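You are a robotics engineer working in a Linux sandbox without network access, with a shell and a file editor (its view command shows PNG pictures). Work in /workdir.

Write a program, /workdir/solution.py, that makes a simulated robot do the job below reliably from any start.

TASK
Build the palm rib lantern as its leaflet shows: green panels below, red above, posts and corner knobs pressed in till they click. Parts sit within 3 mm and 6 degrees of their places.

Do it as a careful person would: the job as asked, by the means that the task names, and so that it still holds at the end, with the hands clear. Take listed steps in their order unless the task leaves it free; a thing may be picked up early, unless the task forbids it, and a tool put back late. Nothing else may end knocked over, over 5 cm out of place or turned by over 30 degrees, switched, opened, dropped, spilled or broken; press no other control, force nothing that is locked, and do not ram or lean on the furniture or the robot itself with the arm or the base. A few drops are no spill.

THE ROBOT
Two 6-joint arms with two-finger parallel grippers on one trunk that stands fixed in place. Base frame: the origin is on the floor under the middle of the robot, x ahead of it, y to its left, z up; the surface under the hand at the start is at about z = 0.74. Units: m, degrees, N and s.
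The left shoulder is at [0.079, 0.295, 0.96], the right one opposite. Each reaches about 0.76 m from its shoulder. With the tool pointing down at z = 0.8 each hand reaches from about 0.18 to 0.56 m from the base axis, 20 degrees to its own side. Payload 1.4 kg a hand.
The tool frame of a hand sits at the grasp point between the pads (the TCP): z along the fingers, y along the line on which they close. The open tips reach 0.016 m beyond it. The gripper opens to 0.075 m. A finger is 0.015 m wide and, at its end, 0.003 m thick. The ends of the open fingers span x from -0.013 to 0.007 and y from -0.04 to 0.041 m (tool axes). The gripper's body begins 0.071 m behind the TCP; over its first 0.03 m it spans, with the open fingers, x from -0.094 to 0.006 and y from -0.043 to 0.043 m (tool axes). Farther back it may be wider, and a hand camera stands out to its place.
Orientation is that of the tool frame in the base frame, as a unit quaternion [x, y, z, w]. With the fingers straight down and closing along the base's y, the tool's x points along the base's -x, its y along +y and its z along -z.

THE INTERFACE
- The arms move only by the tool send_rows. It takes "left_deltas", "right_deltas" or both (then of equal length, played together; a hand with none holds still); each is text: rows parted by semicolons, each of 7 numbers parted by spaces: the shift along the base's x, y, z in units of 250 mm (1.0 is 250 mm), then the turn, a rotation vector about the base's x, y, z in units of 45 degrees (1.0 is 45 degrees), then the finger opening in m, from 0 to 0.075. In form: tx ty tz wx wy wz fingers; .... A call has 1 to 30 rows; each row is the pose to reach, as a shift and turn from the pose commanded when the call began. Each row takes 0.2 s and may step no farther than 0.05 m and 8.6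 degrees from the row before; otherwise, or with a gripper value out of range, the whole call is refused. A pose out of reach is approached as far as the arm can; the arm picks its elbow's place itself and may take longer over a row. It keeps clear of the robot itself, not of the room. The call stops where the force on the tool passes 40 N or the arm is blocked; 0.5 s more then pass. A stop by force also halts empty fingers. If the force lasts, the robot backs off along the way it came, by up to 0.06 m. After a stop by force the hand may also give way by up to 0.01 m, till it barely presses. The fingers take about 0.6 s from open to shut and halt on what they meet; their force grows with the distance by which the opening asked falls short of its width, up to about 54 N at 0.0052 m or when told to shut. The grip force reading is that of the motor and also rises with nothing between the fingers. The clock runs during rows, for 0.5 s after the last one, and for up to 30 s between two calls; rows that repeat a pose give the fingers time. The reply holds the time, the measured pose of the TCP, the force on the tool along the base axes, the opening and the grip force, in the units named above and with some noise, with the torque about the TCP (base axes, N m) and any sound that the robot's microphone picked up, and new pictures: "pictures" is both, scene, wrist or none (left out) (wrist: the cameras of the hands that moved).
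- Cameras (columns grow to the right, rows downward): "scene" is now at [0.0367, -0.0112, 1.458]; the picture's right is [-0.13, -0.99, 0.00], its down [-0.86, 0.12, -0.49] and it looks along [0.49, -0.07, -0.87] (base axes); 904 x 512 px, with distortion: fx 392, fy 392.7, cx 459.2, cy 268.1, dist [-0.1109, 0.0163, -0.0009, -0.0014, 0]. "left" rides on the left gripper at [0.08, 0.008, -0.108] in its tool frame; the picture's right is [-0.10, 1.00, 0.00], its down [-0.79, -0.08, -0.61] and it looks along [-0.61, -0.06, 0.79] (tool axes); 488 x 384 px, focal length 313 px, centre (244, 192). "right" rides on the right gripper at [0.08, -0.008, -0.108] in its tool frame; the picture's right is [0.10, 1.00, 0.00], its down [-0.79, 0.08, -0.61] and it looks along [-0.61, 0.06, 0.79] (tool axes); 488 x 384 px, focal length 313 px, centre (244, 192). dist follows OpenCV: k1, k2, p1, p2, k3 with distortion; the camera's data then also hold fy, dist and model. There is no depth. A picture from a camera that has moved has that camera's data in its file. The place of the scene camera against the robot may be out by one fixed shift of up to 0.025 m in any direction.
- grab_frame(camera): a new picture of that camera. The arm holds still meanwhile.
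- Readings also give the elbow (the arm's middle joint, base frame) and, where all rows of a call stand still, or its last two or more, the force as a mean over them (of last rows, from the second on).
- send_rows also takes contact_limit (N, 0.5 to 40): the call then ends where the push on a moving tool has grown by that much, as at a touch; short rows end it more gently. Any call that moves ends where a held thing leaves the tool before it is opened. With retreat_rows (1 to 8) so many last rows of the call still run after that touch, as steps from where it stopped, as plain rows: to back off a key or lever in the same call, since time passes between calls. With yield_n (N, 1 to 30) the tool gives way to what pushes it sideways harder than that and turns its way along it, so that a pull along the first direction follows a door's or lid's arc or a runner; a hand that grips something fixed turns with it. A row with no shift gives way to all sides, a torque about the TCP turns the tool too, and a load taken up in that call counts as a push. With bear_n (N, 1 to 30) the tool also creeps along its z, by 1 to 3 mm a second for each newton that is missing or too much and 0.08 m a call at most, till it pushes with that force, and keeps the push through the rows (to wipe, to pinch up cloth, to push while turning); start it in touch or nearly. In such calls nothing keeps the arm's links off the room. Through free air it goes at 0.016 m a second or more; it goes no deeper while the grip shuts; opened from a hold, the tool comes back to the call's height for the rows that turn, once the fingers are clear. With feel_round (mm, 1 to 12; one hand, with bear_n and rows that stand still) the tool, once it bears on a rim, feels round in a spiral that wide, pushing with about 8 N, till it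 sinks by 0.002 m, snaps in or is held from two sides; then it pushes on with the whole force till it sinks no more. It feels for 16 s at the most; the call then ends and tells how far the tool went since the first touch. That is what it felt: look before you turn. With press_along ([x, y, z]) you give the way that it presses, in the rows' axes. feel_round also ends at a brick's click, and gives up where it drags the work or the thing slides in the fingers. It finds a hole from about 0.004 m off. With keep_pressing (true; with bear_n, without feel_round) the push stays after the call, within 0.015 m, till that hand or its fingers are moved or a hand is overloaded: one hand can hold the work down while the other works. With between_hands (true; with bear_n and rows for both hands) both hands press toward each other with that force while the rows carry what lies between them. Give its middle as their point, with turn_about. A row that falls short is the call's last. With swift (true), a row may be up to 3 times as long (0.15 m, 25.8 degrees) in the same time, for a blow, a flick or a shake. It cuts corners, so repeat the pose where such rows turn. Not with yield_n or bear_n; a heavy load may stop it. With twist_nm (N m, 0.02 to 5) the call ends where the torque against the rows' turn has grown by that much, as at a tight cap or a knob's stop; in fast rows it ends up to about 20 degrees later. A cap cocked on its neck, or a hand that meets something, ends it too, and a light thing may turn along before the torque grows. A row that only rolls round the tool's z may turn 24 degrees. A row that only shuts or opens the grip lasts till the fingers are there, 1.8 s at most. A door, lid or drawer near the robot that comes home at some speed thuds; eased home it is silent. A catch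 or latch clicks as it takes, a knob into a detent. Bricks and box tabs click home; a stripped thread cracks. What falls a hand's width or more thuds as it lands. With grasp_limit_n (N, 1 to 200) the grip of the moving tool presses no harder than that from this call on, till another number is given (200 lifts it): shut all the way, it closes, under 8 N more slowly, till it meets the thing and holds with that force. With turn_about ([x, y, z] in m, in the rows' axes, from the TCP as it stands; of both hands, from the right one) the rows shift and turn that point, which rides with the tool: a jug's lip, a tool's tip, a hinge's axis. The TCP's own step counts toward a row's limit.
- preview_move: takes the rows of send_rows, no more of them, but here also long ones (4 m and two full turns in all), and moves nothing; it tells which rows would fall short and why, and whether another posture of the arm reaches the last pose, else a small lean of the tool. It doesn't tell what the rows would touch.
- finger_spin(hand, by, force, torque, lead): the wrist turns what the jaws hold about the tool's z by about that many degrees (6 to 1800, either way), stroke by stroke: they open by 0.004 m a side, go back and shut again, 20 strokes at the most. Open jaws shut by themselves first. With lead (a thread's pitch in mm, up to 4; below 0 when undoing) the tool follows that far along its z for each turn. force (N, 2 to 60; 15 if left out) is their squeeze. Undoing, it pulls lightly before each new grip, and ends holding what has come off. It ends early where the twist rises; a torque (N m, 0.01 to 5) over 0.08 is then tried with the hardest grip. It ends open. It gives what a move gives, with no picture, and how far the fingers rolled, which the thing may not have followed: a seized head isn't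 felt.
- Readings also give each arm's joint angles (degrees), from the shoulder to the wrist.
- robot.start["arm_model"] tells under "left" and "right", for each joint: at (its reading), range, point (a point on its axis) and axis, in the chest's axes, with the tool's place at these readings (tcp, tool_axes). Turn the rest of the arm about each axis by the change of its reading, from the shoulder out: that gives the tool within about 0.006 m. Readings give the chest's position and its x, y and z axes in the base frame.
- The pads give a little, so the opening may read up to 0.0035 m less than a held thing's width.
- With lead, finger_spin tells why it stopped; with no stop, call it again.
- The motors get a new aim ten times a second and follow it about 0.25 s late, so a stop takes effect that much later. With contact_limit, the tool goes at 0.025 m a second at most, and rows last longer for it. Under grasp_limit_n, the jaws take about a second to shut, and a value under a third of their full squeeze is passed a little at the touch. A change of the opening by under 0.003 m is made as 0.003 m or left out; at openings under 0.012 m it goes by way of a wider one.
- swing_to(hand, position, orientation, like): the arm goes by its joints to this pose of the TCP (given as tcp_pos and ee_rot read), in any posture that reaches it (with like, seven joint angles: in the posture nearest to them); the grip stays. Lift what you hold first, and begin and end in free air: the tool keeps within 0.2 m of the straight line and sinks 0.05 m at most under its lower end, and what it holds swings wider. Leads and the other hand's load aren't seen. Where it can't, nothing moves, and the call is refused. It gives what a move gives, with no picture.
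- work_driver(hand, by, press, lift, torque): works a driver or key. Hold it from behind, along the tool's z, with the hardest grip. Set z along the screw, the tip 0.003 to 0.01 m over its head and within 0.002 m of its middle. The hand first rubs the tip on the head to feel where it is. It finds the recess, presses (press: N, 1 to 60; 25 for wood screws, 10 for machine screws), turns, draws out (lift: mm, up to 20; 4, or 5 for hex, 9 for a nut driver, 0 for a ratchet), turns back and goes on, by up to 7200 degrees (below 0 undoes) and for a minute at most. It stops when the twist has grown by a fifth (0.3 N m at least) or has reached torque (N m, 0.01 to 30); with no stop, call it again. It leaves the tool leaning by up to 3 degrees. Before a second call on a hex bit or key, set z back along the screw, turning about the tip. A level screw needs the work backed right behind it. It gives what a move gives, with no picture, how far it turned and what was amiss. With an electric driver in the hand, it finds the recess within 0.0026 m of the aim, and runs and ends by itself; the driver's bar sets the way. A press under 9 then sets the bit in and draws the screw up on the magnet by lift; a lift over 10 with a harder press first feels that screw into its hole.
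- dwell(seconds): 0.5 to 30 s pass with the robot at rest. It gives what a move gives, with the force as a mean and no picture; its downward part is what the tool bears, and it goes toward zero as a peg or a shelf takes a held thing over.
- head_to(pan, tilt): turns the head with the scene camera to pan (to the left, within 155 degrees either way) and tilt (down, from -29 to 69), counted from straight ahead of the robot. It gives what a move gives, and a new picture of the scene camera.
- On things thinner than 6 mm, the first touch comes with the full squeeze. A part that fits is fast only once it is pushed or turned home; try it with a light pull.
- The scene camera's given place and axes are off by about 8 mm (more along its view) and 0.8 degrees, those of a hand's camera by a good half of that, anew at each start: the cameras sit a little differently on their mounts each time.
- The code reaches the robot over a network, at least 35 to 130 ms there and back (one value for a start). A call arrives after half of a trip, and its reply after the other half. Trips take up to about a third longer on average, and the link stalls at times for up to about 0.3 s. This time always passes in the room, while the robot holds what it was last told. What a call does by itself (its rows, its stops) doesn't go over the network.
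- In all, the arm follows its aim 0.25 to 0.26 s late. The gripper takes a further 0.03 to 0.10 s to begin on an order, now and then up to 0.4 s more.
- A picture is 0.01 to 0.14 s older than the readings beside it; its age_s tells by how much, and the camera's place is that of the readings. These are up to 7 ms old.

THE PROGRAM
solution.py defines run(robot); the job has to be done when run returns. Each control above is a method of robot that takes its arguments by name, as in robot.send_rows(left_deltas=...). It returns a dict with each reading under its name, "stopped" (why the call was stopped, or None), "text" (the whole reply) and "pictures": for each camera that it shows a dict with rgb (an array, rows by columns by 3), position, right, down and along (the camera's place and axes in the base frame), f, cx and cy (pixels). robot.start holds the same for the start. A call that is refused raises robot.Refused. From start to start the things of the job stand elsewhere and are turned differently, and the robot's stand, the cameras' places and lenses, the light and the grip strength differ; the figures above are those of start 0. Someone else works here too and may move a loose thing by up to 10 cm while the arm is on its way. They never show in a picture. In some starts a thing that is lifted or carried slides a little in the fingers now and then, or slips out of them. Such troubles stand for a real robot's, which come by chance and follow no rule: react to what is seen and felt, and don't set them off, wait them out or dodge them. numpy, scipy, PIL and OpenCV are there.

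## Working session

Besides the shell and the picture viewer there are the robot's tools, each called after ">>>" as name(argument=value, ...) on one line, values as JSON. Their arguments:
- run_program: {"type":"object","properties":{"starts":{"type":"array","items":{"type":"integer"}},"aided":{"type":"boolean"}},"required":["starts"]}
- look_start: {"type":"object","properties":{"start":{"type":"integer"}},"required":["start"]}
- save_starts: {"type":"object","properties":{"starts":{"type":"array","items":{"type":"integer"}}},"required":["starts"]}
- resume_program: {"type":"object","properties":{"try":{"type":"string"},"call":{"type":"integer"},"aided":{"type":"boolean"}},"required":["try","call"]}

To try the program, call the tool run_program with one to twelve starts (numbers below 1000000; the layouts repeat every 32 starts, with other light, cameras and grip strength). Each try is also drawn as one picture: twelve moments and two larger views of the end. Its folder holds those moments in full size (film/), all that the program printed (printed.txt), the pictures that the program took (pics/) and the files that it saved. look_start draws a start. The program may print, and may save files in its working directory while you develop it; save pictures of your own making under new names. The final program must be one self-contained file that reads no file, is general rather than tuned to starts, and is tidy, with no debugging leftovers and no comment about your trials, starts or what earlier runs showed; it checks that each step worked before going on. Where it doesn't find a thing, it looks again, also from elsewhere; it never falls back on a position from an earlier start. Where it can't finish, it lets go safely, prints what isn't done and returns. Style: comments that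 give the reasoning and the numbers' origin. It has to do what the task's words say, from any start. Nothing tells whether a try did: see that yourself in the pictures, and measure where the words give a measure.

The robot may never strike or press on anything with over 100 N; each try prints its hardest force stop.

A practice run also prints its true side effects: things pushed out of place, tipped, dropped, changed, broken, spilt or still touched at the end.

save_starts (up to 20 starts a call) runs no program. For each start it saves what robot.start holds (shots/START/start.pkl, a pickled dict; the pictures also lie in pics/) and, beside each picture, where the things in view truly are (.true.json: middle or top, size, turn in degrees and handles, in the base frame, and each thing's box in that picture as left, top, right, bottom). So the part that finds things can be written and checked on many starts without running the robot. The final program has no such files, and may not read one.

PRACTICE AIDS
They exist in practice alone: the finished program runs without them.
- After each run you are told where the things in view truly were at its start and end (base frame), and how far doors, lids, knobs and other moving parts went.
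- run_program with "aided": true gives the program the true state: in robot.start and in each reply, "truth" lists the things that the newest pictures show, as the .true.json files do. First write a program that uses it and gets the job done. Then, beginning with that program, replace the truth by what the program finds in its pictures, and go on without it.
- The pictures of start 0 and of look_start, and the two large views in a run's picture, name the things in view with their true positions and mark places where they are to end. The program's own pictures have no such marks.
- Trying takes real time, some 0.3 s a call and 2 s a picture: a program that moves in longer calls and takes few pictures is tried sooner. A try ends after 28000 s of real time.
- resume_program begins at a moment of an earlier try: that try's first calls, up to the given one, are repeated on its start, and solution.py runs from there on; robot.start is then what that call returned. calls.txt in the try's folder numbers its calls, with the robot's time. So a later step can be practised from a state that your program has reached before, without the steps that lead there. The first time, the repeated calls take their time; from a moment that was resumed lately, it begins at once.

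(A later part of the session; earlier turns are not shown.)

```bash
cd /workdir; cat src/p5*.py src/p6*.py | head -c 29900
```

```text
# -------------------------------------------------------------------------------------- motion

def between(start, end, shares):
    """Poses on the straight way from one pose to another."""
    poses = shift(*(start[:3, 3] + np.outer(shares, end[:3, 3] - start[:3, 3])).T)
    whole = Rotation.from_matrix(end[:3, :3] @ start[:3, :3].T).as_rotvec()
    poses[:, :3, :3] = Rotation.from_rotvec(np.outer(shares, whole)).as_matrix() @ start[:3, :3]
    return poses


def ease(share):
    return 0.15 * share + 0.85 * share ** 2 * (3 - 2 * share)


def step_sizes(poses):
    """Metres and degrees from each pose to the next."""
    steps = twist_of(inverse(poses[:-1]) @ poses[1:])
    return length(steps[:, :3]), np.degrees(length(steps[:, 3:]))


class Arm(Linkage):
    """Moves one arm by true poses: it plans round the things and undoes the readings' errors."""

    # Swung out to the side, clear of the scene camera's view and of the other arm.
    PARKED = np.array([-60.0, -10, 100, 80, 90, 0])
    # Shoulder, elbow and wrist with the hand drawn up high over all things.
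    RAISED = np.array([-8.0, 75, 75])
    # Shoulder and elbow are shaken against each other, so that the tool itself hardly moves.
    SHAKE = np.array([1, 1, -1, 1, 1, 1])
    # N m per radian, from the torques read against the joints' lag while pressing.
    STIFFNESS = np.array([80, 80, 80, 10, 10, 10])

    def __init__(self, bench, side):
        super().__init__(bench, side)
        self.bench, self.other, self.held, self.held_width = bench, None, None, 0.0
        self.take_readings(bench.robot.start)
        self.camera.given = inverse(self.read_pose) @ Picture(bench.robot.start["pictures"][side]).given
        self.command, self.grip, self.astray = self.read_pose, self.opening, False
        self.lead = np.zeros(6)  # how far the joints' command has been found to need to run ahead
        self.stops = []  # the tool's poses at which it has been stopped; later plans shun them

    # ---- room

    def gaps(self, joints, opening=None, skip=(), load=None, others=None, higher=0.0):
        """The least gap to anything, for each row of true joint angles and with the arm so much higher.

        load is a kind and its pose in the tool frame, to be carried along.  others are the postures
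        of the other arm to allow for, if not the present one.
        """
        joints = np.atleast_2d(joints)
        hand = bare = hand_balls(self.sign, self.opening if opening is None else opening)
        if load:
            hand = np.vstack([hand, np.c_[carry(load[1], load[0].cloud), np.zeros(len(load[0].cloud))]])
        links = link_balls(self.sign, joints)
        points = np.concatenate([carry(self.pose_at(joints), hand[:, :3]), carry(self.stand, links[:, :10, :3])], 1)
        flat = np.asfortranarray(points.reshape(-1, 3) + higher * Z)
        deck = DECK.gaps(self.stand, flat) - 5 * MM
        gaps = np.minimum(flat[:, 2] - TABLE, deck)
        for thing in self.world.things:
            if len(thing.kind.blocks) and thing not in skip and thing is not self.held:
                gaps = np.minimum(gaps, thing.kind.gaps(thing.pose, flat))
        gaps = (gaps.reshape(len(joints), -1) - np.r_[hand[:, 3], links[0, :10, 3]]).min(1)
        close = deck.reshape(len(joints), -1)[:, :len(bare)].min(1) < FAR
        if close.any():
            # By preview_move, the robot stops a hand that it reads as 16 mm from its deck.
            read = carry(tool_pose(self.sign, self.as_read(joints[close])), bare[:, :3]) + higher * Z
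            read = DECK.gaps(np.eye(4), read.reshape(-1, 3)).reshape(close.sum(), -1) - bare[:, 3]
            gaps[close] = np.minimum(gaps[close], read.min(1) - 16 * MM)
        return np.minimum(gaps, self.apart(joints, others))

    def apart(self, joints, others=None):
        """The gap to the other arm alone."""
        links = link_balls(self.sign, joints)
        others = link_balls(self.other.sign, self.other.joints if others is None else others).reshape(-1, 4)
        gaps = length(links[:, :, None, :3] - others[:, :3]) - links[:, :, None, 3] - others[:, 3]
        return np.minimum(gaps.min((1, 2)) - 0.005, FAR)

    def blinds(self):
        """Balls over all of the arm but the fingers, whose shape is known better."""
        hand = hand_balls(self.sign, 0.0)
        hand = np.vstack([hand[hand[:, 3] > 0], np.array(box([-80, -45, -10], [-35, 0, 35], [-88], [25])) * MM])
        links = link_balls(self.sign, self.joints)[:10]
        return np.vstack([np.c_[carry(self.pose, hand[:, :3]), hand[:, 3]], links])

    def load(self):
        return self.held and (self.held.kind, self.held.local)

    def route(self, goal, margin):
        """Corners of a way in joint space to the goal that keeps the margin, except near its ends."""
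        start = self.joints
        ends = self.gaps([start, goal], load=self.load())
        places = self.pose_at(np.array([start, goal]))[:, :3, 3]

        def clear(a, b):
            path = a + np.outer(np.linspace(0, 1, 2 + int(np.abs(b - a).max() / 1.5)), b - a)
            away = length(self.pose_at(path)[:, None, :3, 3] - places)
            needed = np.minimum((ends - 1.5 * MM + 0.15 * away).min(1), margin)
            return all((self.gaps(path[k::5], load=self.load()) >= needed[k::5]).all() for k in (2, 0, 3, 1, 4) if k < len(path))

        def onward(tree):
            """Steps to try from a tree of ways: up from its root at first, then at random from any end."""
            root = tree[0][0]
            for k in (1, 2, 3, 4):
                yield tree[0], self.joints_at(shift(z=0.04 * k) @ self.pose_at(root))
                yield tree[0], np.r_[root[0], root[1:4] + k / 4 * (self.RAISED - root[1:4]), root[4:]]
            for _ in range(120):
                way = tree[rng.integers(len(tree))]
                step = rng.normal(0, [20, 12, 15, 20, 15, 25]) + np.r_[0, (self.RAISED - way[-1][1:4]) / 2, 0, 0]
                yield way, way[-1] + rng.uniform(0.15, 1) * step

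        def straightened(corners):
            for k in range(len(corners) - 1, 1, -1):
                if clear(corners[0], corners[k]):
                    return [corners[k]] + straightened(corners[k:])
            return corners[1:2] and corners[1:2] + straightened(corners[1:])

        if clear(start, goal):
            return [goal]
        outs, ins, rng = [[start]], [[goal]], self.world.rng
        for steps in zip(onward(outs), onward(ins)):
            for (way, end), tree, others in zip(steps, (outs, ins), (ins, outs)):
                if self.room(end) > 1 and clear(way[-1], end):
                    tree.append(way + [end])
                    for other in sorted(others, key=lambda other: length(other[-1] - end))[:3]:
                        if clear(end, other[-1]):
                            out, into = (tree[-1], other) if tree is outs else (other, tree[-1])
                            return straightened(out + into[::-1])
        if margin > 0.015:
            return self.route(goal, margin / 2)
        raise Trouble(f"no clear way for the {self.side} arm")

    # ---- moves

    def send(self, poses, grip=None, pressing=False, **options):
        """Plays commanded poses as rows.  Only a hand that is pressing may be stopped on the way."""
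        self.grip = float(np.clip(self.grip if grip is None else grip, 0, 0.075))
        for first in range(0, len(poses), 30):
            part = np.array(poses[first:first + 30])
            turns = Rotation.from_matrix(part[:, :3, :3] @ self.command[:3, :3].T).as_rotvec(degrees=True)
            rows = np.c_[(part[:, :3, 3] - self.command[:3, 3]) / 0.25, turns / 45, np.full(len(part), self.grip)]
            text = "; ".join(" ".join(f"{value:.6f}" for value in row) for row in rows)
            reply = self.bench.call("send_rows", **{self.side + "_deltas": text}, **options)
            self.command = part[-1]
            stopped = reply["stopped"] or any("reach" in key for key in reply) and "out of reach"
            if stopped:
                # Where the robot has left its command is not told; it lies near the reading.
                self.command, self.astray, self.lead = self.read_pose, True, np.zeros(6)
                self.other.astray |= bool(reply["stopped"])
                break
        self.check_hold()
        self.other.check_hold()
        if stopped and not pressing:
            self.stops.append(self.pose)
            raise Trouble(f"the {self.side} arm did not get all the way ({stopped})")

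    def check_hold(self):
        # The pads give, so the opening reads up to 3.5 mm under the width.
        if self.held and not -4 * MM < self.opening - self.held_width < 2 * MM:
            part, self.held = self.held, None
            part.hand_over(None)
            self.bench.lose(part)
            raise Trouble(f"the fingers stand {self.opening / MM:.0f} mm apart, so do not hold the {part.kind.name}")

    def regain(self):
        """Ties the command to a known pose again, which only swing_to takes.  Needs free air."""
        if self.astray:
            self.bench.call("swing_to", hand=self.side, position=self.command[:3, 3].tolist(),
                            orientation=Rotation.from_matrix(self.command[:3, :3]).as_quat().tolist())
            self.astray = False

    def command_for(self, joints):
        if self.room(joints) < -5:
            raise Trouble(f"out of the {self.side} arm's reach")
        return tool_pose(self.sign, self.reading_for(joints) + self.lead)

    def travel(self, goal, margin=0.03, grip=None):
        """Goes to these true joint angles through free air."""
        self.regain()
        self.lead = np.zeros(6)
        start, poses = joints_for(self.sign, self.command), []
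        for corner in self.route(goal, margin):
            corner = self.reading_for(corner)
            for count in itertools.count(2):
                # Easing in and out, and a pause at each corner, keep the lagging arm on its way.
                share = np.linspace(0, 1, count)
                leg = tool_pose(self.sign, start + np.outer(ease(share), corner - start))
                metres, degrees = step_sizes(leg)
                if metres.max() < 0.046 and degrees.max() < 8.2 and metres[-1] < 0.012:
                    break
            start, poses = corner, poses + list(leg[1:]) + [leg[-1]]
        # For half a second after a brisk stop the hand can be degrees from its reading.
        self.send(poses + poses[-1:] * 2, grip)

    def glide(self, pose, step=0.01, **options):
        """Goes straight to a true pose, by so many metres a row."""
        end = self.command_for(self.joints_at(pose))
        metres, degrees = step_sizes(np.array([self.command, end]))
        count = int(max(metres[0] / step, degrees[0] / 4)) + 1
        self.send(between(self.command, end, ease(np.r_[1:count + 1, count, count] / count)), **options)

    def set_grip(self, opening, **options):
        self.send([self.command] * 2, grip=opening, **options)

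    def miss(self, pose, points):
        """How far points of the tool are from where they would be at this pose; height counts less."""
        return length((carry(self.pose, points) - carry(pose, points)) * [1, 1, 0.4]).max()

    def strain(self, force):
        """How far the joints' commands must run ahead for the tool to push with this force.

        The wrist is so soft that a command straight down would bend it and shove the work aside.
        """
        wrench = np.r_[force, np.cross(self.read_pose[:3, 3], force)]
        return np.degrees(joint_twists(self.sign, self.read).T @ wrench / self.STIFFNESS)

    def pulse(self, force):
        """Pushes with a force that swells and ebbs in one call; a strained arm at rest counts as blocked."""
        swell = np.r_[1:11, 10:-1:-1, 0] / 10
        joints = joints_for(self.sign, self.command) + np.outer(swell, self.strain(force))
        self.send(tool_pose(self.sign, joints), pressing=True)

    def shiver(self, poses, amplitudes, push=0.0):
        """Goes along true poses with the joints' commands shaken to and fro by so many degrees, and
        bearing down with so many newtons.

        Friction holds each joint up to 0.6 degrees short of its command.  A shake of that size frees
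        them all and hardly shows at the tool.
        """
        joints = self.joints_at(poses)
        if self.room(joints).min() < -5:
            raise Trouble(f"out of the {self.side} arm's reach")
        shake = np.outer(amplitudes * np.resize([1, 1, -1, -1], len(poses)), self.SHAKE)
        joints = joints + self.reading_for(joints[-1]) - joints[-1] + self.lead + self.strain(-push * Z)
        self.send(tool_pose(self.sign, np.vstack([joints + shake, joints[-1]])))
        # The shake leaves the backlash somewhere in the middle.
        self.slack = np.zeros(6)
        self.fade([0.7, 0.9, 0.9, 0.9, 0.9, 0.9], np.maximum(self.DRIFT, 0.7 * self.BACKLASH))
        self.correct(np.zeros(30))

    def settle(self, pose, points, within, tries=4):
        """Brings the tool to a true pose close by.  Every move ends with a chance error of about half
        a millimetre, so only a part of what a dying shake leaves is added to the next command."""
        for attempt in range(tries):
            if self.miss(pose, points) < within:
                return
            if attempt:
                self.lead = np.clip(self.lead + 0.4 * (self.joints_at(pose) - self.joints), -0.5, 0.5)
            elif self.miss(pose, points) > 0.006:
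                self.glide(pose)
            self.shiver(np.array([pose] * 28), np.linspace(0.7, 0.1, 28))

    def park(self):
        if np.abs(self.joints - self.PARKED).max() > 8:
            self.travel(self.PARKED)


# ------------------------------------------------------------------------- looking at the bench

AREA = ((0.14, 0.80), (-0.72, 0.62))  # all of the table that the hands can reach
# How far the parts may stand off the middle of their slots.
IN_SLOT = {PANEL_RACK: spread([1 * MM, 0.6 * MM, 0.1 * MM], [1.2, 0.1, 0.3]), POST_RACK: spread(0.3 * MM, 0.3)}


class Bench(World):
    """The robot at its table: it finds the kit, calibrates the arms and keeps track of all parts."""

    def __init__(self, robot):
        super().__init__()
        self.robot = robot
        self.arms = [Arm(self, side) for side in SIDES]
        self.arms[0].other, self.arms[1].other = self.arms[::-1]
        # The scene camera's stated errors, with the lean of the robot's stand on top.
        self.head = Camera(self, spread([15 * MM, 15 * MM, 20 * MM], 1.1))
        self.parts = []  # all that lies on the table or stands in a rack, and the racks
        self.lost = []  # those that are not where they were thought to be
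        self.sounds, self.faults = [], []
        self.wall = self.overview = self.shots = None
        self.base = self.add(BASE)
        self.lose(self.base)

    def call(self, name, **arguments):
        reply = getattr(self.robot, name)(**arguments)
        for arm in self.arms:
            if arm.side + "_tcp_pos" in reply:
                arm.take_readings(reply)
        self.sounds.append(reply.get("heard", ""))
        return reply

    def park(self):
        """Swings the hands aside, the outer one first; one that holds a part only if something is missing."""
        for arm in sorted(self.arms, key=lambda arm: -arm.pose[1, 3] * arm.sign):
            if not arm.held or self.lost:
                arm.park()

    def take_picture(self, camera):
        name = "scene" if camera is self.head else camera.arm.side
        picture = Picture(self.call("grab_frame", camera=name)["pictures"][name])
        if camera is self.head:
            camera.given = picture.given
        else:  # a picture's axes are given more finely than the tool's, but its place has an offset of its own
            camera.arm.take_pose(camera.arm.read_pose[:3, 3], (picture.given @ inverse(camera.given))[:3, :3], camera.arm.read)
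        picture.blinds = np.vstack([arm.blinds() for arm in self.arms if arm is not camera.arm])
        return picture

    def look(self, cameras, *wanted):
        """Takes pictures and fits the things to them, the large and steady ones first.

        Returns for each of the wanted things whether it is there, or None where it is hidden.
        A thing is believed to have shifted or gone only after a pause and a second look.
        """
        steady = [thing for thing in self.of_kind(BASE, FRAME, POST_RACK, PANEL_RACK) if not isinstance(thing.parent, Arm)]
        first = [thing for thing in wanted if thing.kind in FINGERS.values() or thing in steady]
        for again in (False, True):
            self.shots = [(self.take_picture(camera), camera) for camera in cameras]
            before, found = self.snapshot(), {}
            for thing in dict.fromkeys(first + steady + list(wanted)):
                if thing in self.things and thing in wanted:
                    found[thing] = self.recognise(thing)
                elif thing in self.things:
                    # A corner of a thing that was not aimed at is easily mistaken, so it is not searched for.
                    self.fit_shots(thing, enough=0.8, doubt=4)
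            if again or not {"shifted", "gone"} & set(found.values()):
                return [None if found.get(thing) is None else found[thing] != "gone" for thing in wanted]
            self.restore(before)
            self.call("dwell", seconds=1)

    def fit_shots(self, thing, **options):
        return np.array([self.observe(thing, *shot, **options) for shot in self.shots], float)

    def mishaps(self, thing):
        """Moves a thing's estimate, in turn, to each of the ways in which it may have shifted."""
        before, holder = self.snapshot(), thing.parent
        held = isinstance(holder, Arm)
        if held or holder is self.base:
            # A post's long edges fit wherever it has slid to, so each height is tried by itself.
            for slide in np.arange(0, 0.031, 0.005):
                self.restore(before)
                if held:
                    pads = holder.pose @ shift(*GRIP_POINT)
                    thing.local = shift(*-slide * pads[2, :3] * [1, 0, 1]) @ thing.local
                    thing.loosen_about(pads, spread([3 * MM, 0.4 * MM, 3 * MM], [2, 6, 2]))
                else:  # a part in the lantern is guided, so can only stand too high
                    thing.local = shift(z=slide + 0.005) @ thing.local
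                    thing.loosen(spread([0, 0, 2.5 * MM], 0))
                yield
        else:
            (holder or thing).loosen_about(shift(*thing.pose[:3, 3]), on_table(0.012, 8))
            yield

    def recognise(self, thing):
        """Fits a thing in the last pictures: it is 'there', 'shifted' or 'gone', or hidden (None)."""
        before, height = self.snapshot(), thing.pose[2, 3]
        shares = self.fit_shots(thing)
        shown = ~np.isnan(shares)
        if not shown.any():
            return None
        held, share = isinstance(thing.parent, Arm), shares[shown].mean()
        # Pale wood before pale wood shows half of its edges; an empty place shows a third at the most.
        best = max(share + 0.08, 0.7), "there" if shares[shown].max() >= 0.4 else "gone", self.snapshot()
        if share < (0.92 if held else 0.8) and thing in self.parts:
            self.restore(before)
            if self.vouched_for(thing):
                return "there"
            for _ in self.mishaps(thing):
                share = np.nan_to_num(self.fit_shots(thing))[shown].mean()
                if share > best[0] and (held or thing.pose[2, 3] > height - 4 * MM):
                    best = share, "shifted", self.snapshot()
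            self.restore(best[2])
        return best[1]

    def vouched_for(self, thing):
        """Whether a base, of which only a sliver may show, has its posts or its frame where they belong."""
        witnesses = [part for part in self.things if part.parent is thing and part.kind in (POST, FRAME)]
        return thing is self.base and any((self.fit_shots(part, enough=2, doubt=4) > 0.85).any() for part in witnesses)

    def of_kind(self, *kinds):
        return [thing for thing in self.parts if thing.kind in kinds]

    def add(self, kind, local=np.eye(4), deviations=np.zeros(6), parent=None):
        self.parts.append(Thing(self, kind, local, deviations, parent))
        return self.parts[-1]

    def lose(self, thing):
        if thing not in self.lost:
            self.lost.append(thing)
            self.things.remove(thing)

    def free_slots(self, kind):
        """The racks' empty slots that suit a kind of part, as (rack, pose in it)."""
        holder, slots = (POST_RACK, POST_SLOTS) if kind is POST else (PANEL_RACK, PANEL_SLOTS * (kind in PANELS.values()))
        return [(rack, slot) for rack in self.of_kind(holder) if rack not in self.lost for slot in slots
                if all(length(thing.local[:3, 3] - slot[:3, 3]) > 0.02 for thing in self.things if thing.parent is rack)]

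    def back_in_rack(self, part, picture, camera):
        """Whether a lost part shows in a slot of its rack; it is then no longer lost."""
        for rack, slot in self.free_slots(part.kind):
            if (self.evidence(SimpleNamespace(kind=part.kind, pose=rack.pose @ slot), picture, camera) or 0) > 0.25:
                part.put(rack, slot, IN_SLOT[rack.kind])
                self.things.append(part)
                self.lost.remove(part)
                return True
        return False

    def search_picture(self, picture, camera, things, area=AREA):
        """Looks for lost things on the table, turned as nearly as can be as they were."""
        for thing in list(things):
            if self.back_in_rack(thing, picture, camera):
                continue
            kind, contents = thing.kind, [part for part in self.things if part.parent is thing]
            others = self.things = [other for other in self.things if other not in contents] + [thing]
            thing.kind = filled(kind, [(part.kind, part.local) for part in contents])
            found = self.locate(thing, turn("z", yaw_of(thing.pose)) @ upright(kind), picture, camera, area)
            thing.kind, self.things = kind, others[:None if found else -1] + contents
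            if found:
                self.lost.remove(thing)

    def survey(self):
        """Finds the kit with the scene camera, with both arms out of the way."""
        self.park()
        self.call("head_to", pan=0, tilt=62)
        picture = self.overview = self.take_picture(self.head)
        rack = self.find_rack(PANEL_RACK, PANELS[GREEN], PANEL_SLOTS, picture)
        for slot in PANEL_SLOTS:
            self.add(self.weave(rack.pose @ slot, picture), slot, IN_SLOT[PANEL_RACK], rack)
        rack = self.find_rack(POST_RACK, POST, POST_SLOTS, picture)
        for slot in POST_SLOTS:
            self.add(POST, slot, IN_SLOT[POST_RACK], rack)
        # The frame comes before the base, whose outline it shares, and small things come last.
        for kind in [FRAME, BASE, ROOF, CANDLE, CUP] + [KNOB] * 4:
            part = self.base if kind is BASE else self.add(kind)
            self.lose(part)
            self.search_picture(picture, self.head, [part])
        self.fence(picture)

    def find_rack(self, kind, contents, slots, picture):
        rack = self.add(filled(kind, [(contents, slot) for slot in slots]))
        if not self.locate(rack, upright(kind), picture, self.head, AREA):
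            raise Trouble(f"the {kind.name} is not to be seen")
        rack.kind = kind
        return rack

    def weave(self, pose, picture):
        """The kind of the panel at this pose, by the colour of its weave."""
        points = carry(inverse(self.head.pose) @ pose, np.array(box(range(-36, 37, 4), [0], range(26, 44, 3))) * MM)
        green, red = (share.mean() for share in picture.shares_at(points, GREEN, RED))
        if max(green, red) < 0.15:
            raise Trouble("a slot of the panel rack shows no weave")
        return PANELS[GREEN if green > red else RED]

    def fence(self, picture):
        """Puts a wall where the bare table ends behind the kit: at the leaflet and at others' things.

        The table is scanned along rays from under the camera, as that is where tall things seem to lie.
        """
        xs, slopes, eye = np.arange(0.38, 0.90, 0.005), np.arange(-1.0, 1.0, 0.012), self.head.pose[:3, 3]
        ys = eye[1] + np.outer(xs - eye[0], slopes)
        points = carry(inverse(self.head.pose), shift(xs[:, None], ys, TABLE)[..., :3, 3])
        layers = np.stack([picture.shares[BLUE], 1.0 - picture.covered(self.things, self.head.pose)])
        blue, shown = picture.shares_at(points, 0, 1, layers=layers)
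        strange, found = shown * (1 - blue), np.full(len(slopes), len(xs) - 1)
        for i in range(len(xs) - 14, 3, -1):
            found[(blue[i - 4:i].mean(0) > 0.5) & (strange[i:i + 14].mean(0) > 0.85)] = i
        # The leaflet's foot is missed at its corners and behind the posts, so an end also counts
        # for 6 cm to either side, unless the table is seen to go on there.
        nearest = [found[max(j - 7, 0):j + 8].min() for j in range(len(slopes))]
        ends = [i if strange[i:i + 5, j].max() > 0.75 or blue[i:i + 10, j].mean() < 0.25 else found[j]
                for j, i in enumerate(nearest)]
        blocks, first = [], 0
        for j in range(1, len(slopes) + 1):
            if j == len(slopes) or np.ptp(ends[first:j + 1]) > 2:
                i = min(ends[first:j])
                x, span = xs[i] / MM, (ys[i, first] / MM - 4, ys[i, j - 1] / MM + 4)
                if x < 820:  # the leaflet leans back by more than 25 degrees
                    blocks += [block((x, x + 100), span, (0, 60)), block((x + 25, x + 125), span, (60, 280))]
                first = j
        kind = obstacle("wall", blocks or [block((900, 1000), (-600, 600), (0, 280))])
        self.wall = self.wall or Thing(self, kind, shift(z=TABLE), np.zeros(6))
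        self.wall.kind = kind

    def bare(self, points, ignoring=()):
        """Whether the last overview shows bare table at the points, or one of the ignored things."""
        picture = self.overview
        layers = np.maximum(picture.shares[BLUE], cv2.dilate(picture.covered(ignoring, self.head.pose), np.ones((5, 5))))
        return picture.shares_at(carry(inverse(self.head.pose), points), 0, layers=layers[None])[0] > 0.5

    def views(self, arm, target, distances, pitches=(-15, 45), aside=0.0, count=400):
        """Random true joint angles from which the arm's camera sees the target clear of the fingers."""
        def draw(low, high):
            return self.rng.uniform(low, high, count)

        heading = np.degrees(np.arctan2(target[1] - arm.sign * SHOULDER[1], target[0] - SHOULDER[0]))
        axes = pointing(heading + draw(-65, 65), draw(*pitches)) @ turn("x", draw(-15, 15))
        mount = arm.camera.given @ arm.camera.error
        # The fingers fill the picture's lower half, so the target is put about 14 degrees above its middle.
        rays = np.c_[draw(-aside, aside), -0.25 + draw(0, aside / 2), np.ones(count)]
        aims = carry(mount, draw(*distances)[:, None] * unit(rays))
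        joints = arm.joints_at(shift(*target) @ axes @ shift(*-aims.T))
        return joints[arm.room(joints) > 8]

    def calibrate(self, arm):
        """Shows the arm's camera the large parts from postures as unlike as can be."""
        arm.other.park()
        targets = [thing for thing in self.of_kind(BASE, FRAME, POST_RACK, PANEL_RACK) if thing not in self.lost
                   and (thing.kind is BASE or arm.sign * thing.pose[1, 3] > 0)]
        targets.sort(key=lambda thing: thing.kind is not BASE)
        visited, seen = [], 0
        for target in (targets * 14)[:14]:
            # At first the hand may be 4 cm from where it is thought to be.
            margin = 0.055 if seen < 2 else 0.03
            views = self.views(arm, target.pose[:3, 3] + 0.02 * Z, (0.2, 0.3))
            novelty = np.min([length(views - joints) for joints in visited], 0) if visited else -length(views[:, 4:] - [90, 0])
            views = views[np.argsort(-novelty)[:60]]
            views = views[arm.gaps(views) >= margin] if len(views) else views
            if not len(views):
                continue
            visited.append(views[0])
            try:
                arm.travel(views[0], margin)
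            except Trouble as trouble:
                print(f"Trouble: {trouble}.")
                continue
            self.shots = [(self.take_picture(arm.camera), arm.camera)]
            # The fingers, seen a few times, tie the camera to the tool.
            for finger in arm.fingers * (seen < 3):
                self.fit_shots(finger)
            # All else rests on these fits, so only good ones are learnt from.
            if self.fit_shots(target, enough=0.85)[0] >= 0.85:
                seen += 1
                for thing in self.of_kind(BASE, FRAME, POST_RACK, PANEL_RACK):
                    if thing is not target and thing not in self.lost:
                        self.fit_shots(thing, enough=0.85, doubt=4)
                if seen >= 3:
                    self.search_picture(*self.shots[0], self.lost)
            if seen == 7:
                break
        if seen < 5:
            raise Trouble(f"the {arm.side} hand's camera does not find the kit")
```

```bash
cd /workdir; cat src/p5*.py src/p6*.py | tail -c +29901; cat src/p7*.py
```

```text
# ------------------------------------------------------------------------------ choosing a grip

STANDOFF = 0.085  # from this far back the open hand's camera sees a part whole


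def holds(points, pitches, best_pitch, width, play, cost=0.0):
    """A family of grips: the tool's poses in the part's frame, their costs, widths and openings.

    points are where on the part the pads may close, across its y axis, with the fingers pitched as
    in pointing(); best_pitch is the pitch that suits the part's seat.  width lies between the pads,
    and play is how much wider they open.  Sizes are given in millimetres.
    """
    rows = np.array([(*point, pitch, rank) for rank, point in enumerate(points) for pitch in pitches], float)
    return (shift(*rows[:, :3].T * MM) @ pointing(0, rows[:, 3]) @ shift(*-GRIP_POINT),
            cost + np.minimum(((rows[:, 3] - best_pitch) / 15) ** 2, 12) + 0.2 * rows[:, 4],
            np.full(len(rows), width * MM), np.full(len(rows), (width + play) * MM))


class Handling:
    """How a kind of part is held and put in.

    The shutting pads may tip it by one of the leans.  It is first brought to hover over its seat's
    mouth, higher than it can have slid down between the pads, and may be let go as far over the
    seat as one of the drops.
    """

    def __init__(self, *families, squeeze=200, leans=(0,), hover=18, drops=(0,)):
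        self.grips, self.costs, self.widths, self.openings = map(np.concatenate, zip(*families))
        self.squeeze, self.hover, self.drops = squeeze, hover * MM, np.array(drops) * MM
        self.leans = shift(z=12 * MM) @ turn("x", leans) @ shift(z=-12 * MM)
        self.lean_costs = np.abs(leans) / 5


# At 22 degrees the hand follows a lower panel farthest down between the posts.
PANEL_HOLDS = holds([(0, 0, 53)], range(-10, 61, 5), 22, 6, 22)
HANDLING = {
    # The base is too wide for the hand, which takes it between the recess and an outer face.
    BASE: Handling(holds([(0, 49.2, 27.5), (0, -49.2, 27.5)], range(0, 41, 5), 12, 51.6, 14)),
    # Where there is no room round the cup, its wall is pinched; the flat pads span 2 mm of its curve.
    CUP: Handling(holds([(0, 0, 20)], range(-45, 56, 5), 12, 44.6, 20),
                  holds([(0, 19.8, 20), (0, -19.8, 20)], range(0, 41, 10), 20, 5, 14, cost=8),
                  squeeze=12, leans=(0, 10, -10), drops=(0, 3)),
    CANDLE: Handling(holds([(0, 0, 35)], range(-45, 66, 5), 12, 36, 20), squeeze=25, leans=(0, 10, -10)),
    # At 10 degrees the fingertips are right under the wrist, which is best for pressing.
    POST: Handling(holds([(0, 0, 105), (0, 0, 92), (0, 0, 120)], range(0, 71, 5), 12, 18, 16), hover=36),
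    # The rack's slots let a panel lean by 9 degrees, and each degree adds 4 mm to the reach.
    PANELS[GREEN]: Handling(PANEL_HOLDS, leans=(0, 7, -7), drops=range(0, 50, 8)),
    PANELS[RED]: Handling(PANEL_HOLDS, leans=(0, 7, -7), drops=range(0, 20, 8)),
    FRAME: Handling(holds([(0, 57.35, 10.5), (0, -57.35, 10.5)], range(-10, 41, 5), 8, 35.3, 22)),
    # At 54 degrees the hand's camera all but touches the table.
    KNOB: Handling(holds([(0, 0, 13), (0, 0, 16), (-3, 0, 19)], [*range(-45, 51, 5), 52, 54], 12, 20.6, 18),
                   leans=(0, 10, -10)),
    ROOF: Handling(holds([(0, 0, 42)], range(-45, 61, 5), 12, 21, 24)),
}


class Seat:
    """A place for a part, on a parent or on the table.  entry is how far over it the part first
    meets something."""

    def __init__(self, parent, local, entry=0.0):
        self.parent, self.local, self.entry = parent, local, entry

    @property
    def pose(self):
        return self.local if self.parent is None else self.parent.pose @ self.local


def spins(kind):
    """The turns that leave a kind of part as it was."""
    return turn("z", np.arange(0, 360, 360 / (kind.turns or 24)))


def backed(tool, distances):
    return tool[..., None, :, :] @ shift(z=-np.asarray(distances))


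def raised(tool, heights):
    return shift(z=heights) @ tool[..., None, :, :]


def posture_costs(arm, paths):
    """For paths (..., n, 4, 4) of the tool: small where all joints stay far from their ends."""
    joints = arm.joints_at(paths)
    room = arm.room(joints).min(-1)
    twisted = np.nan_to_num((joints[..., 0, 4] - 90) ** 2 / 50 ** 2 + joints[..., 0, 5] ** 2 / 110 ** 2)
    costs = np.where(room > 1, (np.maximum(22 - room, 0) / 10) ** 2 + twisted, np.inf)
    for stop in arm.stops:
        # The squared difference of two sets of axes is about twice the squared angle between them.
        unlike = (((paths - stop)[..., :3, :] / [0.4, 0.4, 0.4, 0.03]) ** 2).sum((-1, -2)).min(-1)
        costs = costs + 5 * np.exp(-unlike / 2)
    return costs


def gap_cost(gap):
    """The hand arrives within about 2 mm, so less room than that is no room."""
    return np.inf if gap < 2.5 * MM else (max(0.012 - gap, 0) / 0.006) ** 2


def cheapest(bounds, extra, limit=np.inf):
    """The least of bound + extra(index) over an array of bounds, with its index and extra's result."""
    best = (limit, None, None)
    for flat in np.argsort(bounds, axis=None):
        index = np.unravel_index(flat, bounds.shape)
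        if bounds[index] >= best[0] - 0.15:
            break
        cost, result = extra(index, best[0] - bounds[index])
        if bounds[index] + cost < best[0]:
            best = (bounds[index] + cost, index, result)
    return best


def choose(arms, part, seats, limit=np.inf, turning=True):
    """The best way to take a part and put it on one of the seats, or None if none is under the limit.

    A plan holds the part, the arm, the tool's pose in the part's frame before the pads shut (take)
    and after (grip), the seat as given (goal) and as turned for this grip, and how high over it the
    part is let go.  Without turning, the part ends on the seat as it is given.  A part that is held
    keeps its grip.
    """
    handling, turns = HANDLING[part.kind], spins(part.kind)
    top = seats[0].entry + handling.hover
    grips, costs, widths, held = handling.grips, handling.costs, handling.widths, isinstance(part.parent, Arm)
    if held:
        arms, grips, costs, widths = [part.parent], inverse(part.local)[None], np.zeros(1), [part.parent.held_width]
    elif not turning:
        grips, costs, turns = np.vstack(turns[:, None] @ grips), np.tile(costs, len(turns)), turns[:1]
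    tipped = np.vstack(handling.leans[:, None] @ turns)
    takes = part.pose @ tipped @ grips[:, None]
    puts = (np.array([seat.pose for seat in seats])[:, None] @ turns)[None] @ grips[:, None, None]
    ways_in = backed(takes, np.linspace(0, STANDOFF, 5))
    ways_up = raised(takes, [0.015, 0.035])
    ways_down = raised(puts, np.linspace(0, top, 4))
    take_bounds = np.array([posture_costs(arm, np.concatenate([ways_in, ways_up], -3)) for arm in arms])
    take_bounds = np.zeros((1, 1, 1)) if held else take_bounds + np.repeat(handling.lean_costs, len(turns))
    put_bounds = np.array([posture_costs(arm, ways_down) for arm in arms])

    def both_ends(index, limit):
        arm, grip = arms[index[0]], index[1]
        width, opening = widths[grip % len(widths)], handling.openings[grip % len(widths)]

        def gap(poses, opening, skip=()):
            """Brushing what lies under the hand does no harm, so room below it counts fourfold."""
            joints = arm.joints_at(poses)
            least = arm.gaps(joints, opening, skip, others=arm.PARKED).min() if arm.room(joints).min() > 0 else 0.0
            if not 0 < least < 0.012:
                return least
            return min(4 * least, arm.gaps(joints, opening, skip, others=arm.PARKED, higher=9 * MM).min())

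        def take_cost(k, _):
            if held:
                return 0.0, None
            cost = gap_cost(gap(ways_in[grip][k], opening, [part]))
            return cost + gap_cost(gap(ways_up[grip][k], width, [part])) / 4 if cost < np.inf else cost, None

        def put_cost(k, _):
            best = (np.inf, 0.0)
            for drop in handling.drops:
                if drop / 0.02 < best[0]:
                    tool = shift(z=drop) @ puts[grip][k]
                    path = np.vstack([raised(tool, np.linspace(0, top - drop, 6)), backed(tool, [0.02, 0.04])])
                    best = min(best, (drop / 0.02 + gap_cost(gap(path, width + 8 * MM, [part])), drop))
            return best

        def sifted(bounds, poses, opening):
            """Rules out, all at once, the poses at which the hand would be inside something."""
            bounds, left = bounds.copy(), bounds < limit + bounds.min()
            if left.any():
                bounds[left] += np.where(arm.gaps(arm.joints_at(poses[left]), opening, [part], others=arm.PARKED) > 0, 0, np.inf)
            return bounds

        bounds = take_bounds[index] if held else sifted(take_bounds[index], takes[grip], opening)
        take, spin, _ = cheapest(bounds, take_cost, limit + take_bounds[index].min())
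        if spin is None:
            return np.inf, None
        bounds = sifted(put_bounds[index], shift(z=handling.drops[-1]) @ puts[grip], width + 8 * MM)
        put, where, drop = cheapest(bounds, put_cost, limit + put_bounds[index].min())
        if where is None:
            return np.inf, None
        goal, turned = seats[where[0]], turns[spin[0] % len(turns)]
        plan = SimpleNamespace(part=part, arm=arm, take=tipped[spin] @ grips[grip], grip=turned @ grips[grip], goal=goal,
                               seat=Seat(goal.parent, goal.local @ turns[where[1]] @ inverse(turned), goal.entry), drop=drop,
                               width=width, opening=opening)
        return take + put - take_bounds[index].min() - put_bounds[index].min(), plan

    cost, _, plan = cheapest(costs + take_bounds.min(2) + put_bounds.min((2, 3)), both_ends, limit)
    if plan:
        plan.cost = cost
    return plan
```

```bash
cd /workdir; cat src/p8*.py
```

```text
# ------------------------------------------------------------------------- taking and putting

def foot_of(kind):
    """A dozen points round a part's lower end."""
    foot = kind.cloud[kind.cloud[:, 2] < 0.02]
    return foot[::len(foot) // 12]


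class Worker(Bench):
    """Takes parts and puts them in their seats."""

    def expect(self, cameras, *things):
        """Looks at things and gives up the first that is missing; a holder comes before its contents."""
        things = [thing for thing in things if thing]
        for thing, there in zip(things, self.look(cameras, *things)):
            if there is False:
                self.lose(thing)
                raise Trouble(f"the {thing.kind.name} is not where it was")

    def best_view(self, arm, marks, avoid=None, others=None):
        """True joint angles from which the arm's camera sees most of the marks (points), or None.

        avoid is another camera's place: the two should look across each other's line of sight.
        """
        target = marks.mean(0)
        views = self.views(arm, target, (0.2, 0.4), (10, 75), 0.4, 1200)
        views = views[arm.apart(views, others) > 0.025]
        cameras = arm.pose_at(views) @ arm.camera.given
        sights = unit(cameras[:, :3, 3] - target)
        # From 35 degrees above, heights still show well and the table lies behind the marks.
        costs = length(cameras[:, :3, 3] - target) / 0.1 + np.maximum(25 - arm.room(views), 0) / 20 + 8 * (sights[:, 2] - 0.57) ** 2
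        if avoid is not None:
            costs += 4 * (sights @ unit(avoid - target)) ** 2
        things, blinds = [thing for thing in self.things if thing.parent is not arm], arm.other.blinds()
        own = [SimpleNamespace(kind=kind, pose=shift(y=side * 0.0375)) for side, kind in FINGERS.items()]

        def hindrance(index, limit):
            eye, to_tool = cameras[index][:3, 3], arm.camera.given @ inverse(cameras[index])
            hidden = first_hits(own, arm.camera.given[:3, 3], carry(to_tool, marks))[0] < 1
            if 6 * hidden.mean() < limit:
                hidden |= (first_hits(things, eye, marks)[0] < 0.96) | behind_balls(blinds, eye, marks)
            if 6 * hidden.mean() > limit or arm.gaps(views[index], 0.075, others=others)[0] < 0.025:
                return np.inf, None
            return 6 * hidden.mean(), views[index]

        return cheapest(np.where(costs.argsort().argsort() < 150, costs, np.inf), hindrance)[2]

    # ---- taking

    def approach(self, plan):
        """Brings the open hand round the part, looking on the way."""
        arm, part = plan.arm, plan.part
        planned, lying = part.pose, part.parent or part
        lying.loosen_about(shift(*lying.pose[:3, 3]), on_table(1 * MM, 0.3))
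        arm.travel(arm.joints_at(backed(part.pose @ plan.take, [STANDOFF])[0]), grip=plan.opening)
        for distance in (0.03, 0, None):
            self.expect([arm.camera], part)
            if length(part.pose[:3, 3] - planned[:3, 3]) > 0.012:
                raise Trouble(f"the {part.kind.name} has been moved")
            if distance is not None:
                arm.glide(backed(part.pose @ plan.take, [distance])[0])
        arm.settle(part.pose @ plan.take, GRIP_POINT[None], 1.2 * MM, tries=2)

    def seize(self, plan):
        """Shuts the hand on the part, which from then on rides with it."""
        arm, part = plan.arm, plan.part
        arm.set_grip(0, grasp_limit_n=HANDLING[part.kind].squeeze)
        # The pads centre the part and square it up; its place between them stays as it was.
        pads = shift(*GRIP_POINT)
        off = twist_of(inverse(arm.pose @ pads) @ part.pose @ plan.take @ pads)
        part.put(arm, pads @ nudge(off * [1, 0, 1, 0, 1, 0]) @ inverse(plan.grip @ pads), np.zeros(6))
        part.loosen_about(arm.pose @ pads, spread([1 * MM, 0.4 * MM, 1 * MM], [1, 1.5, 1]))
        arm.held, arm.held_width = part, plan.width
        arm.check_hold()

    def lift(self, arm):
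        """Draws the held part straight up till it is free."""
        poses = raised(arm.pose, np.arange(0.02, 0.2, 0.01))
        joints = arm.joints_at(poses)
        joints = joints[np.cumprod(arm.room(joints) > 0) > 0]
        if not len(joints):
            raise Trouble(f"the {arm.held.kind.name} is too far out to be lifted")
        gaps = arm.gaps(joints, load=arm.load())
        arm.glide(poses[np.argmax(np.minimum(gaps, 0.02) - 1e-4 * np.arange(len(gaps)))], step=0.006)

    # ---- putting

    def over(self, plan, heights):
        """The tool's poses that hold the part so high over its seat."""
        return shift(z=heights) @ plan.seat.pose @ inverse(plan.part.local)

    def off_seat(self, part, seat):
        return twist_of(inverse(seat.pose) @ part.pose)

    def measure_held(self, plan, cameras):
        """Looks at the seat and at the part, which may have slid and swung between the pads."""
        arm, part, parent = plan.arm, plan.part, plan.seat.parent
        part.loosen_about(arm.pose @ shift(*GRIP_POINT), spread([1.5 * MM, 0.1 * MM, 1.5 * MM], [0.3, 1.5, 0.3]))
        if parent:
            parent.loosen(on_table(0.3 * MM, 0.2))
        in_hand, in_place = self.look(cameras, part, parent or part)
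        if parent and in_place is False:
            self.lose(parent)
            raise Trouble(f"the {parent.kind.name} is not where it was")
        if in_hand is False:
            raise Trouble(f"the {part.kind.name} has shifted in the hand")

    def bring(self, plan):
        """Carries the part to over its seat.  Returns the cameras that can watch it go in."""
        arm, other, hover = plan.arm, plan.arm.other, HANDLING[plan.part.kind].hover
        top = plan.seat.entry + hover
        arm.travel(arm.joints_at(self.over(plan, top)))
        if plan.seat.parent is None:
            return [arm.camera]
        marks = carry(plan.part.pose, foot_of(plan.part.kind))
        way = arm.joints_at(np.vstack([self.over(plan, np.linspace(0, top, 3)), backed(self.over(plan, plan.drop), [0.04])]))
        view = self.best_view(other, np.vstack([marks, marks - hover * Z]), arm.camera.pose[:3, 3], np.nan_to_num(way))
        if view is None:
            return [arm.camera]
        other.travel(view, grip=0.075)
        return [arm.camera, other.camera]

    def height(self, plan):
        return self.off_seat(plan.part, plan.seat)[2]

    def lower(self, plan, height, push=0.0, aside=None):
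        """Lets the part down to a height over its seat; returns the height that it has got to.

        With aside (x, y), it is first raised off what it rests on, and comes down that far to the side.
        """
        start = self.height(plan)
        rise = np.zeros(0) if aside is None else start + np.array([0, 2, 3, 3, 3, 3]) * MM
        fall = np.linspace(np.r_[start, rise][-1], height, 4 + int(min(abs(start - height) / MM, 20 - len(rise))))
        poses = self.over(plan, np.r_[rise, fall, [height] * 4])
        if aside is not None:
            poses[2:, :2, 3] += aside
        plan.arm.shiver(poses, 0.45, push)
        return self.height(plan)

    def slide_in(self, plan):
        """Lowers the part by stages, short ones at the mouth; False if it does not find its way in.

        The arm gives 0.4 N per millimetre that it is kept from going, so a stage presses but lightly.
        The mouths catch a part from 1.5 mm off, so six tries that far round the aim double the range.
        """
        entry = plan.seat.entry
        stages = [entry - depth * MM for depth in (5, 15, 25, 35, 65, 100) if entry - depth * MM > plan.drop + 2 * MM]
        asides = [None, *ring(1.5 * MM, 0, sides=6)[[0, 2, 4, 1, 3, 5], :2]]
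        for height in stages + [plan.drop]:
            allowed = height + (3 * MM if height > entry - 6 * MM else 5 * MM)
            if not any(self.lower(plan, height, aside=aside) < allowed for aside in asides):
                # A panel is in its grooves only below the pegs and the flare, 30 mm down.
                if self.height(plan) > entry - (0.03 if plan.part.kind in PANELS.values() else 0.007):
                    return False
                self.lower(plan, height, push=6)
        if not plan.drop:
            self.lower(plan, 0, push=2.5)
        return True

    def back_up(self, plan):
        plan.arm.glide(self.over(plan, plan.seat.entry + HANDLING[plan.part.kind].hover), step=0.006)

    def insert(self, plan, cameras):
        """Lines the part up over its seat in two steps, with a look before each, and lets it down."""
        arm, entry = plan.arm, plan.seat.entry
        for _ in range(4):
            for height, within in ((entry + 6 * MM, 2 * MM), (entry + 3 * MM, 0.6 * MM)):
                self.measure_held(plan, cameras)
                arm.settle(self.over(plan, height), carry(plan.part.local, foot_of(plan.part.kind)), within)
            if self.height(plan) < entry + 7 * MM and self.slide_in(plan):
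                return
            print(f"The {plan.part.kind.name} hangs {self.height(plan) / MM:.0f} mm over its seat.")
            self.back_up(plan)
        raise Trouble(f"the {plan.part.kind.name} does not go into its seat")

    def press(self, plan, since):
        """Presses ever harder till a snap is heard after the given call.

        The push leans a little towards the lantern's middle, so that the base cannot tip over its edge.
        """
        way = unit(-Z + 0.08 * unit((plan.seat.parent.pose[:3, 3] - plan.seat.pose[:3, 3]) * [1, 1, 0]))
        for force in (16, 22, 28, 34, 40, None):
            if any("snap" in sound or "click" in sound for sound in self.sounds[since:]):
                return True
            if force:
                plan.arm.glide(self.over(plan, 0))
                plan.arm.pulse(force * way)
        return False

    def press_home(self, plan, cameras, since):
        """Presses a post or a knob in till it clicks; without a click, looks where it has got to."""
        for _ in range(3):
            if self.press(plan, since):
                return
            self.measure_held(plan, cameras)
            if self.height(plan) > plan.seat.entry - 3 * MM:
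                self.back_up(plan)
                self.insert(plan, cameras)
        if not self.press(plan, since):
            self.faults.append(f"a {plan.part.kind.name} has not clicked")

    def release(self, plan):
        """Opens the hand and draws it back; the part is taken to stand in its seat."""
        arm, part, seat = plan.arm, plan.part, plan.seat
        arm.glide(self.over(plan, max(self.height(plan), 0)))  # unstrained, so that the hand does not spring
        if seat.parent:
            part.put(seat.parent, seat.local, spread([0.7 * MM, 0.7 * MM, 1.5 * MM], 0.7))
        else:
            part.put(None, seat.local @ nudge(self.off_seat(part, seat) * [1, 1, 0, 0, 0, 1]), on_table(3 * MM, 3))
        arm.held = None
        arm.set_grip(arm.held_width + 8 * MM)
        arm.glide(backed(arm.pose, [0.04])[0], step=0.008)

    def leave(self, plan, cameras):
        """Lets go of a part that has no click, and looks whether it is down in its seat.

        Lifted out again it could jam and take the lantern along, so it is only ever pushed on down.
        """
        for attempt in range(3):
            self.release(plan)
            self.expect(cameras, plan.seat.parent, plan.part)
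            if self.height(plan) < 5 * MM:  # seen edge-on, a panel's height is good to 4 mm only
                return
            if attempt == 2 or self.height(plan) < plan.drop:
                break
            plan.arm.glide(plan.part.pose @ plan.grip, step=0.008)
            self.seize(plan)
            self.lower(plan, plan.drop, push=6)
        self.faults.append(f"a {plan.part.kind.name} seems to stand {self.height(plan) / MM:.0f} mm too high")

    def put(self, plan):
        """Puts the held part in its seat."""
        cameras = self.bring(plan)
        since = len(self.sounds)
        self.insert(plan, cameras)
        if plan.part.kind in (POST, KNOB) and plan.seat.parent is self.base:
            self.press_home(plan, cameras, since)
            self.release(plan)
        else:
            self.leave(plan, cameras)

    def drag(self, plan):
        """Slides the base to its place: held by one side, it is too heavy to be lifted."""
        arm, base = plan.arm, plan.part
        arm.glide(self.over(plan, 1 * MM), step=0.008)
        self.release(plan)
        self.expect([arm.camera], base)

    def carry_out(self, plan):
        plan.arm.other.park()
        if plan.arm.held is None:
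            self.approach(plan)
            self.seize(plan)
            if plan.part.kind is BASE:
                return self.drag(plan)
            self.lift(plan.arm)
        self.put(plan)
```

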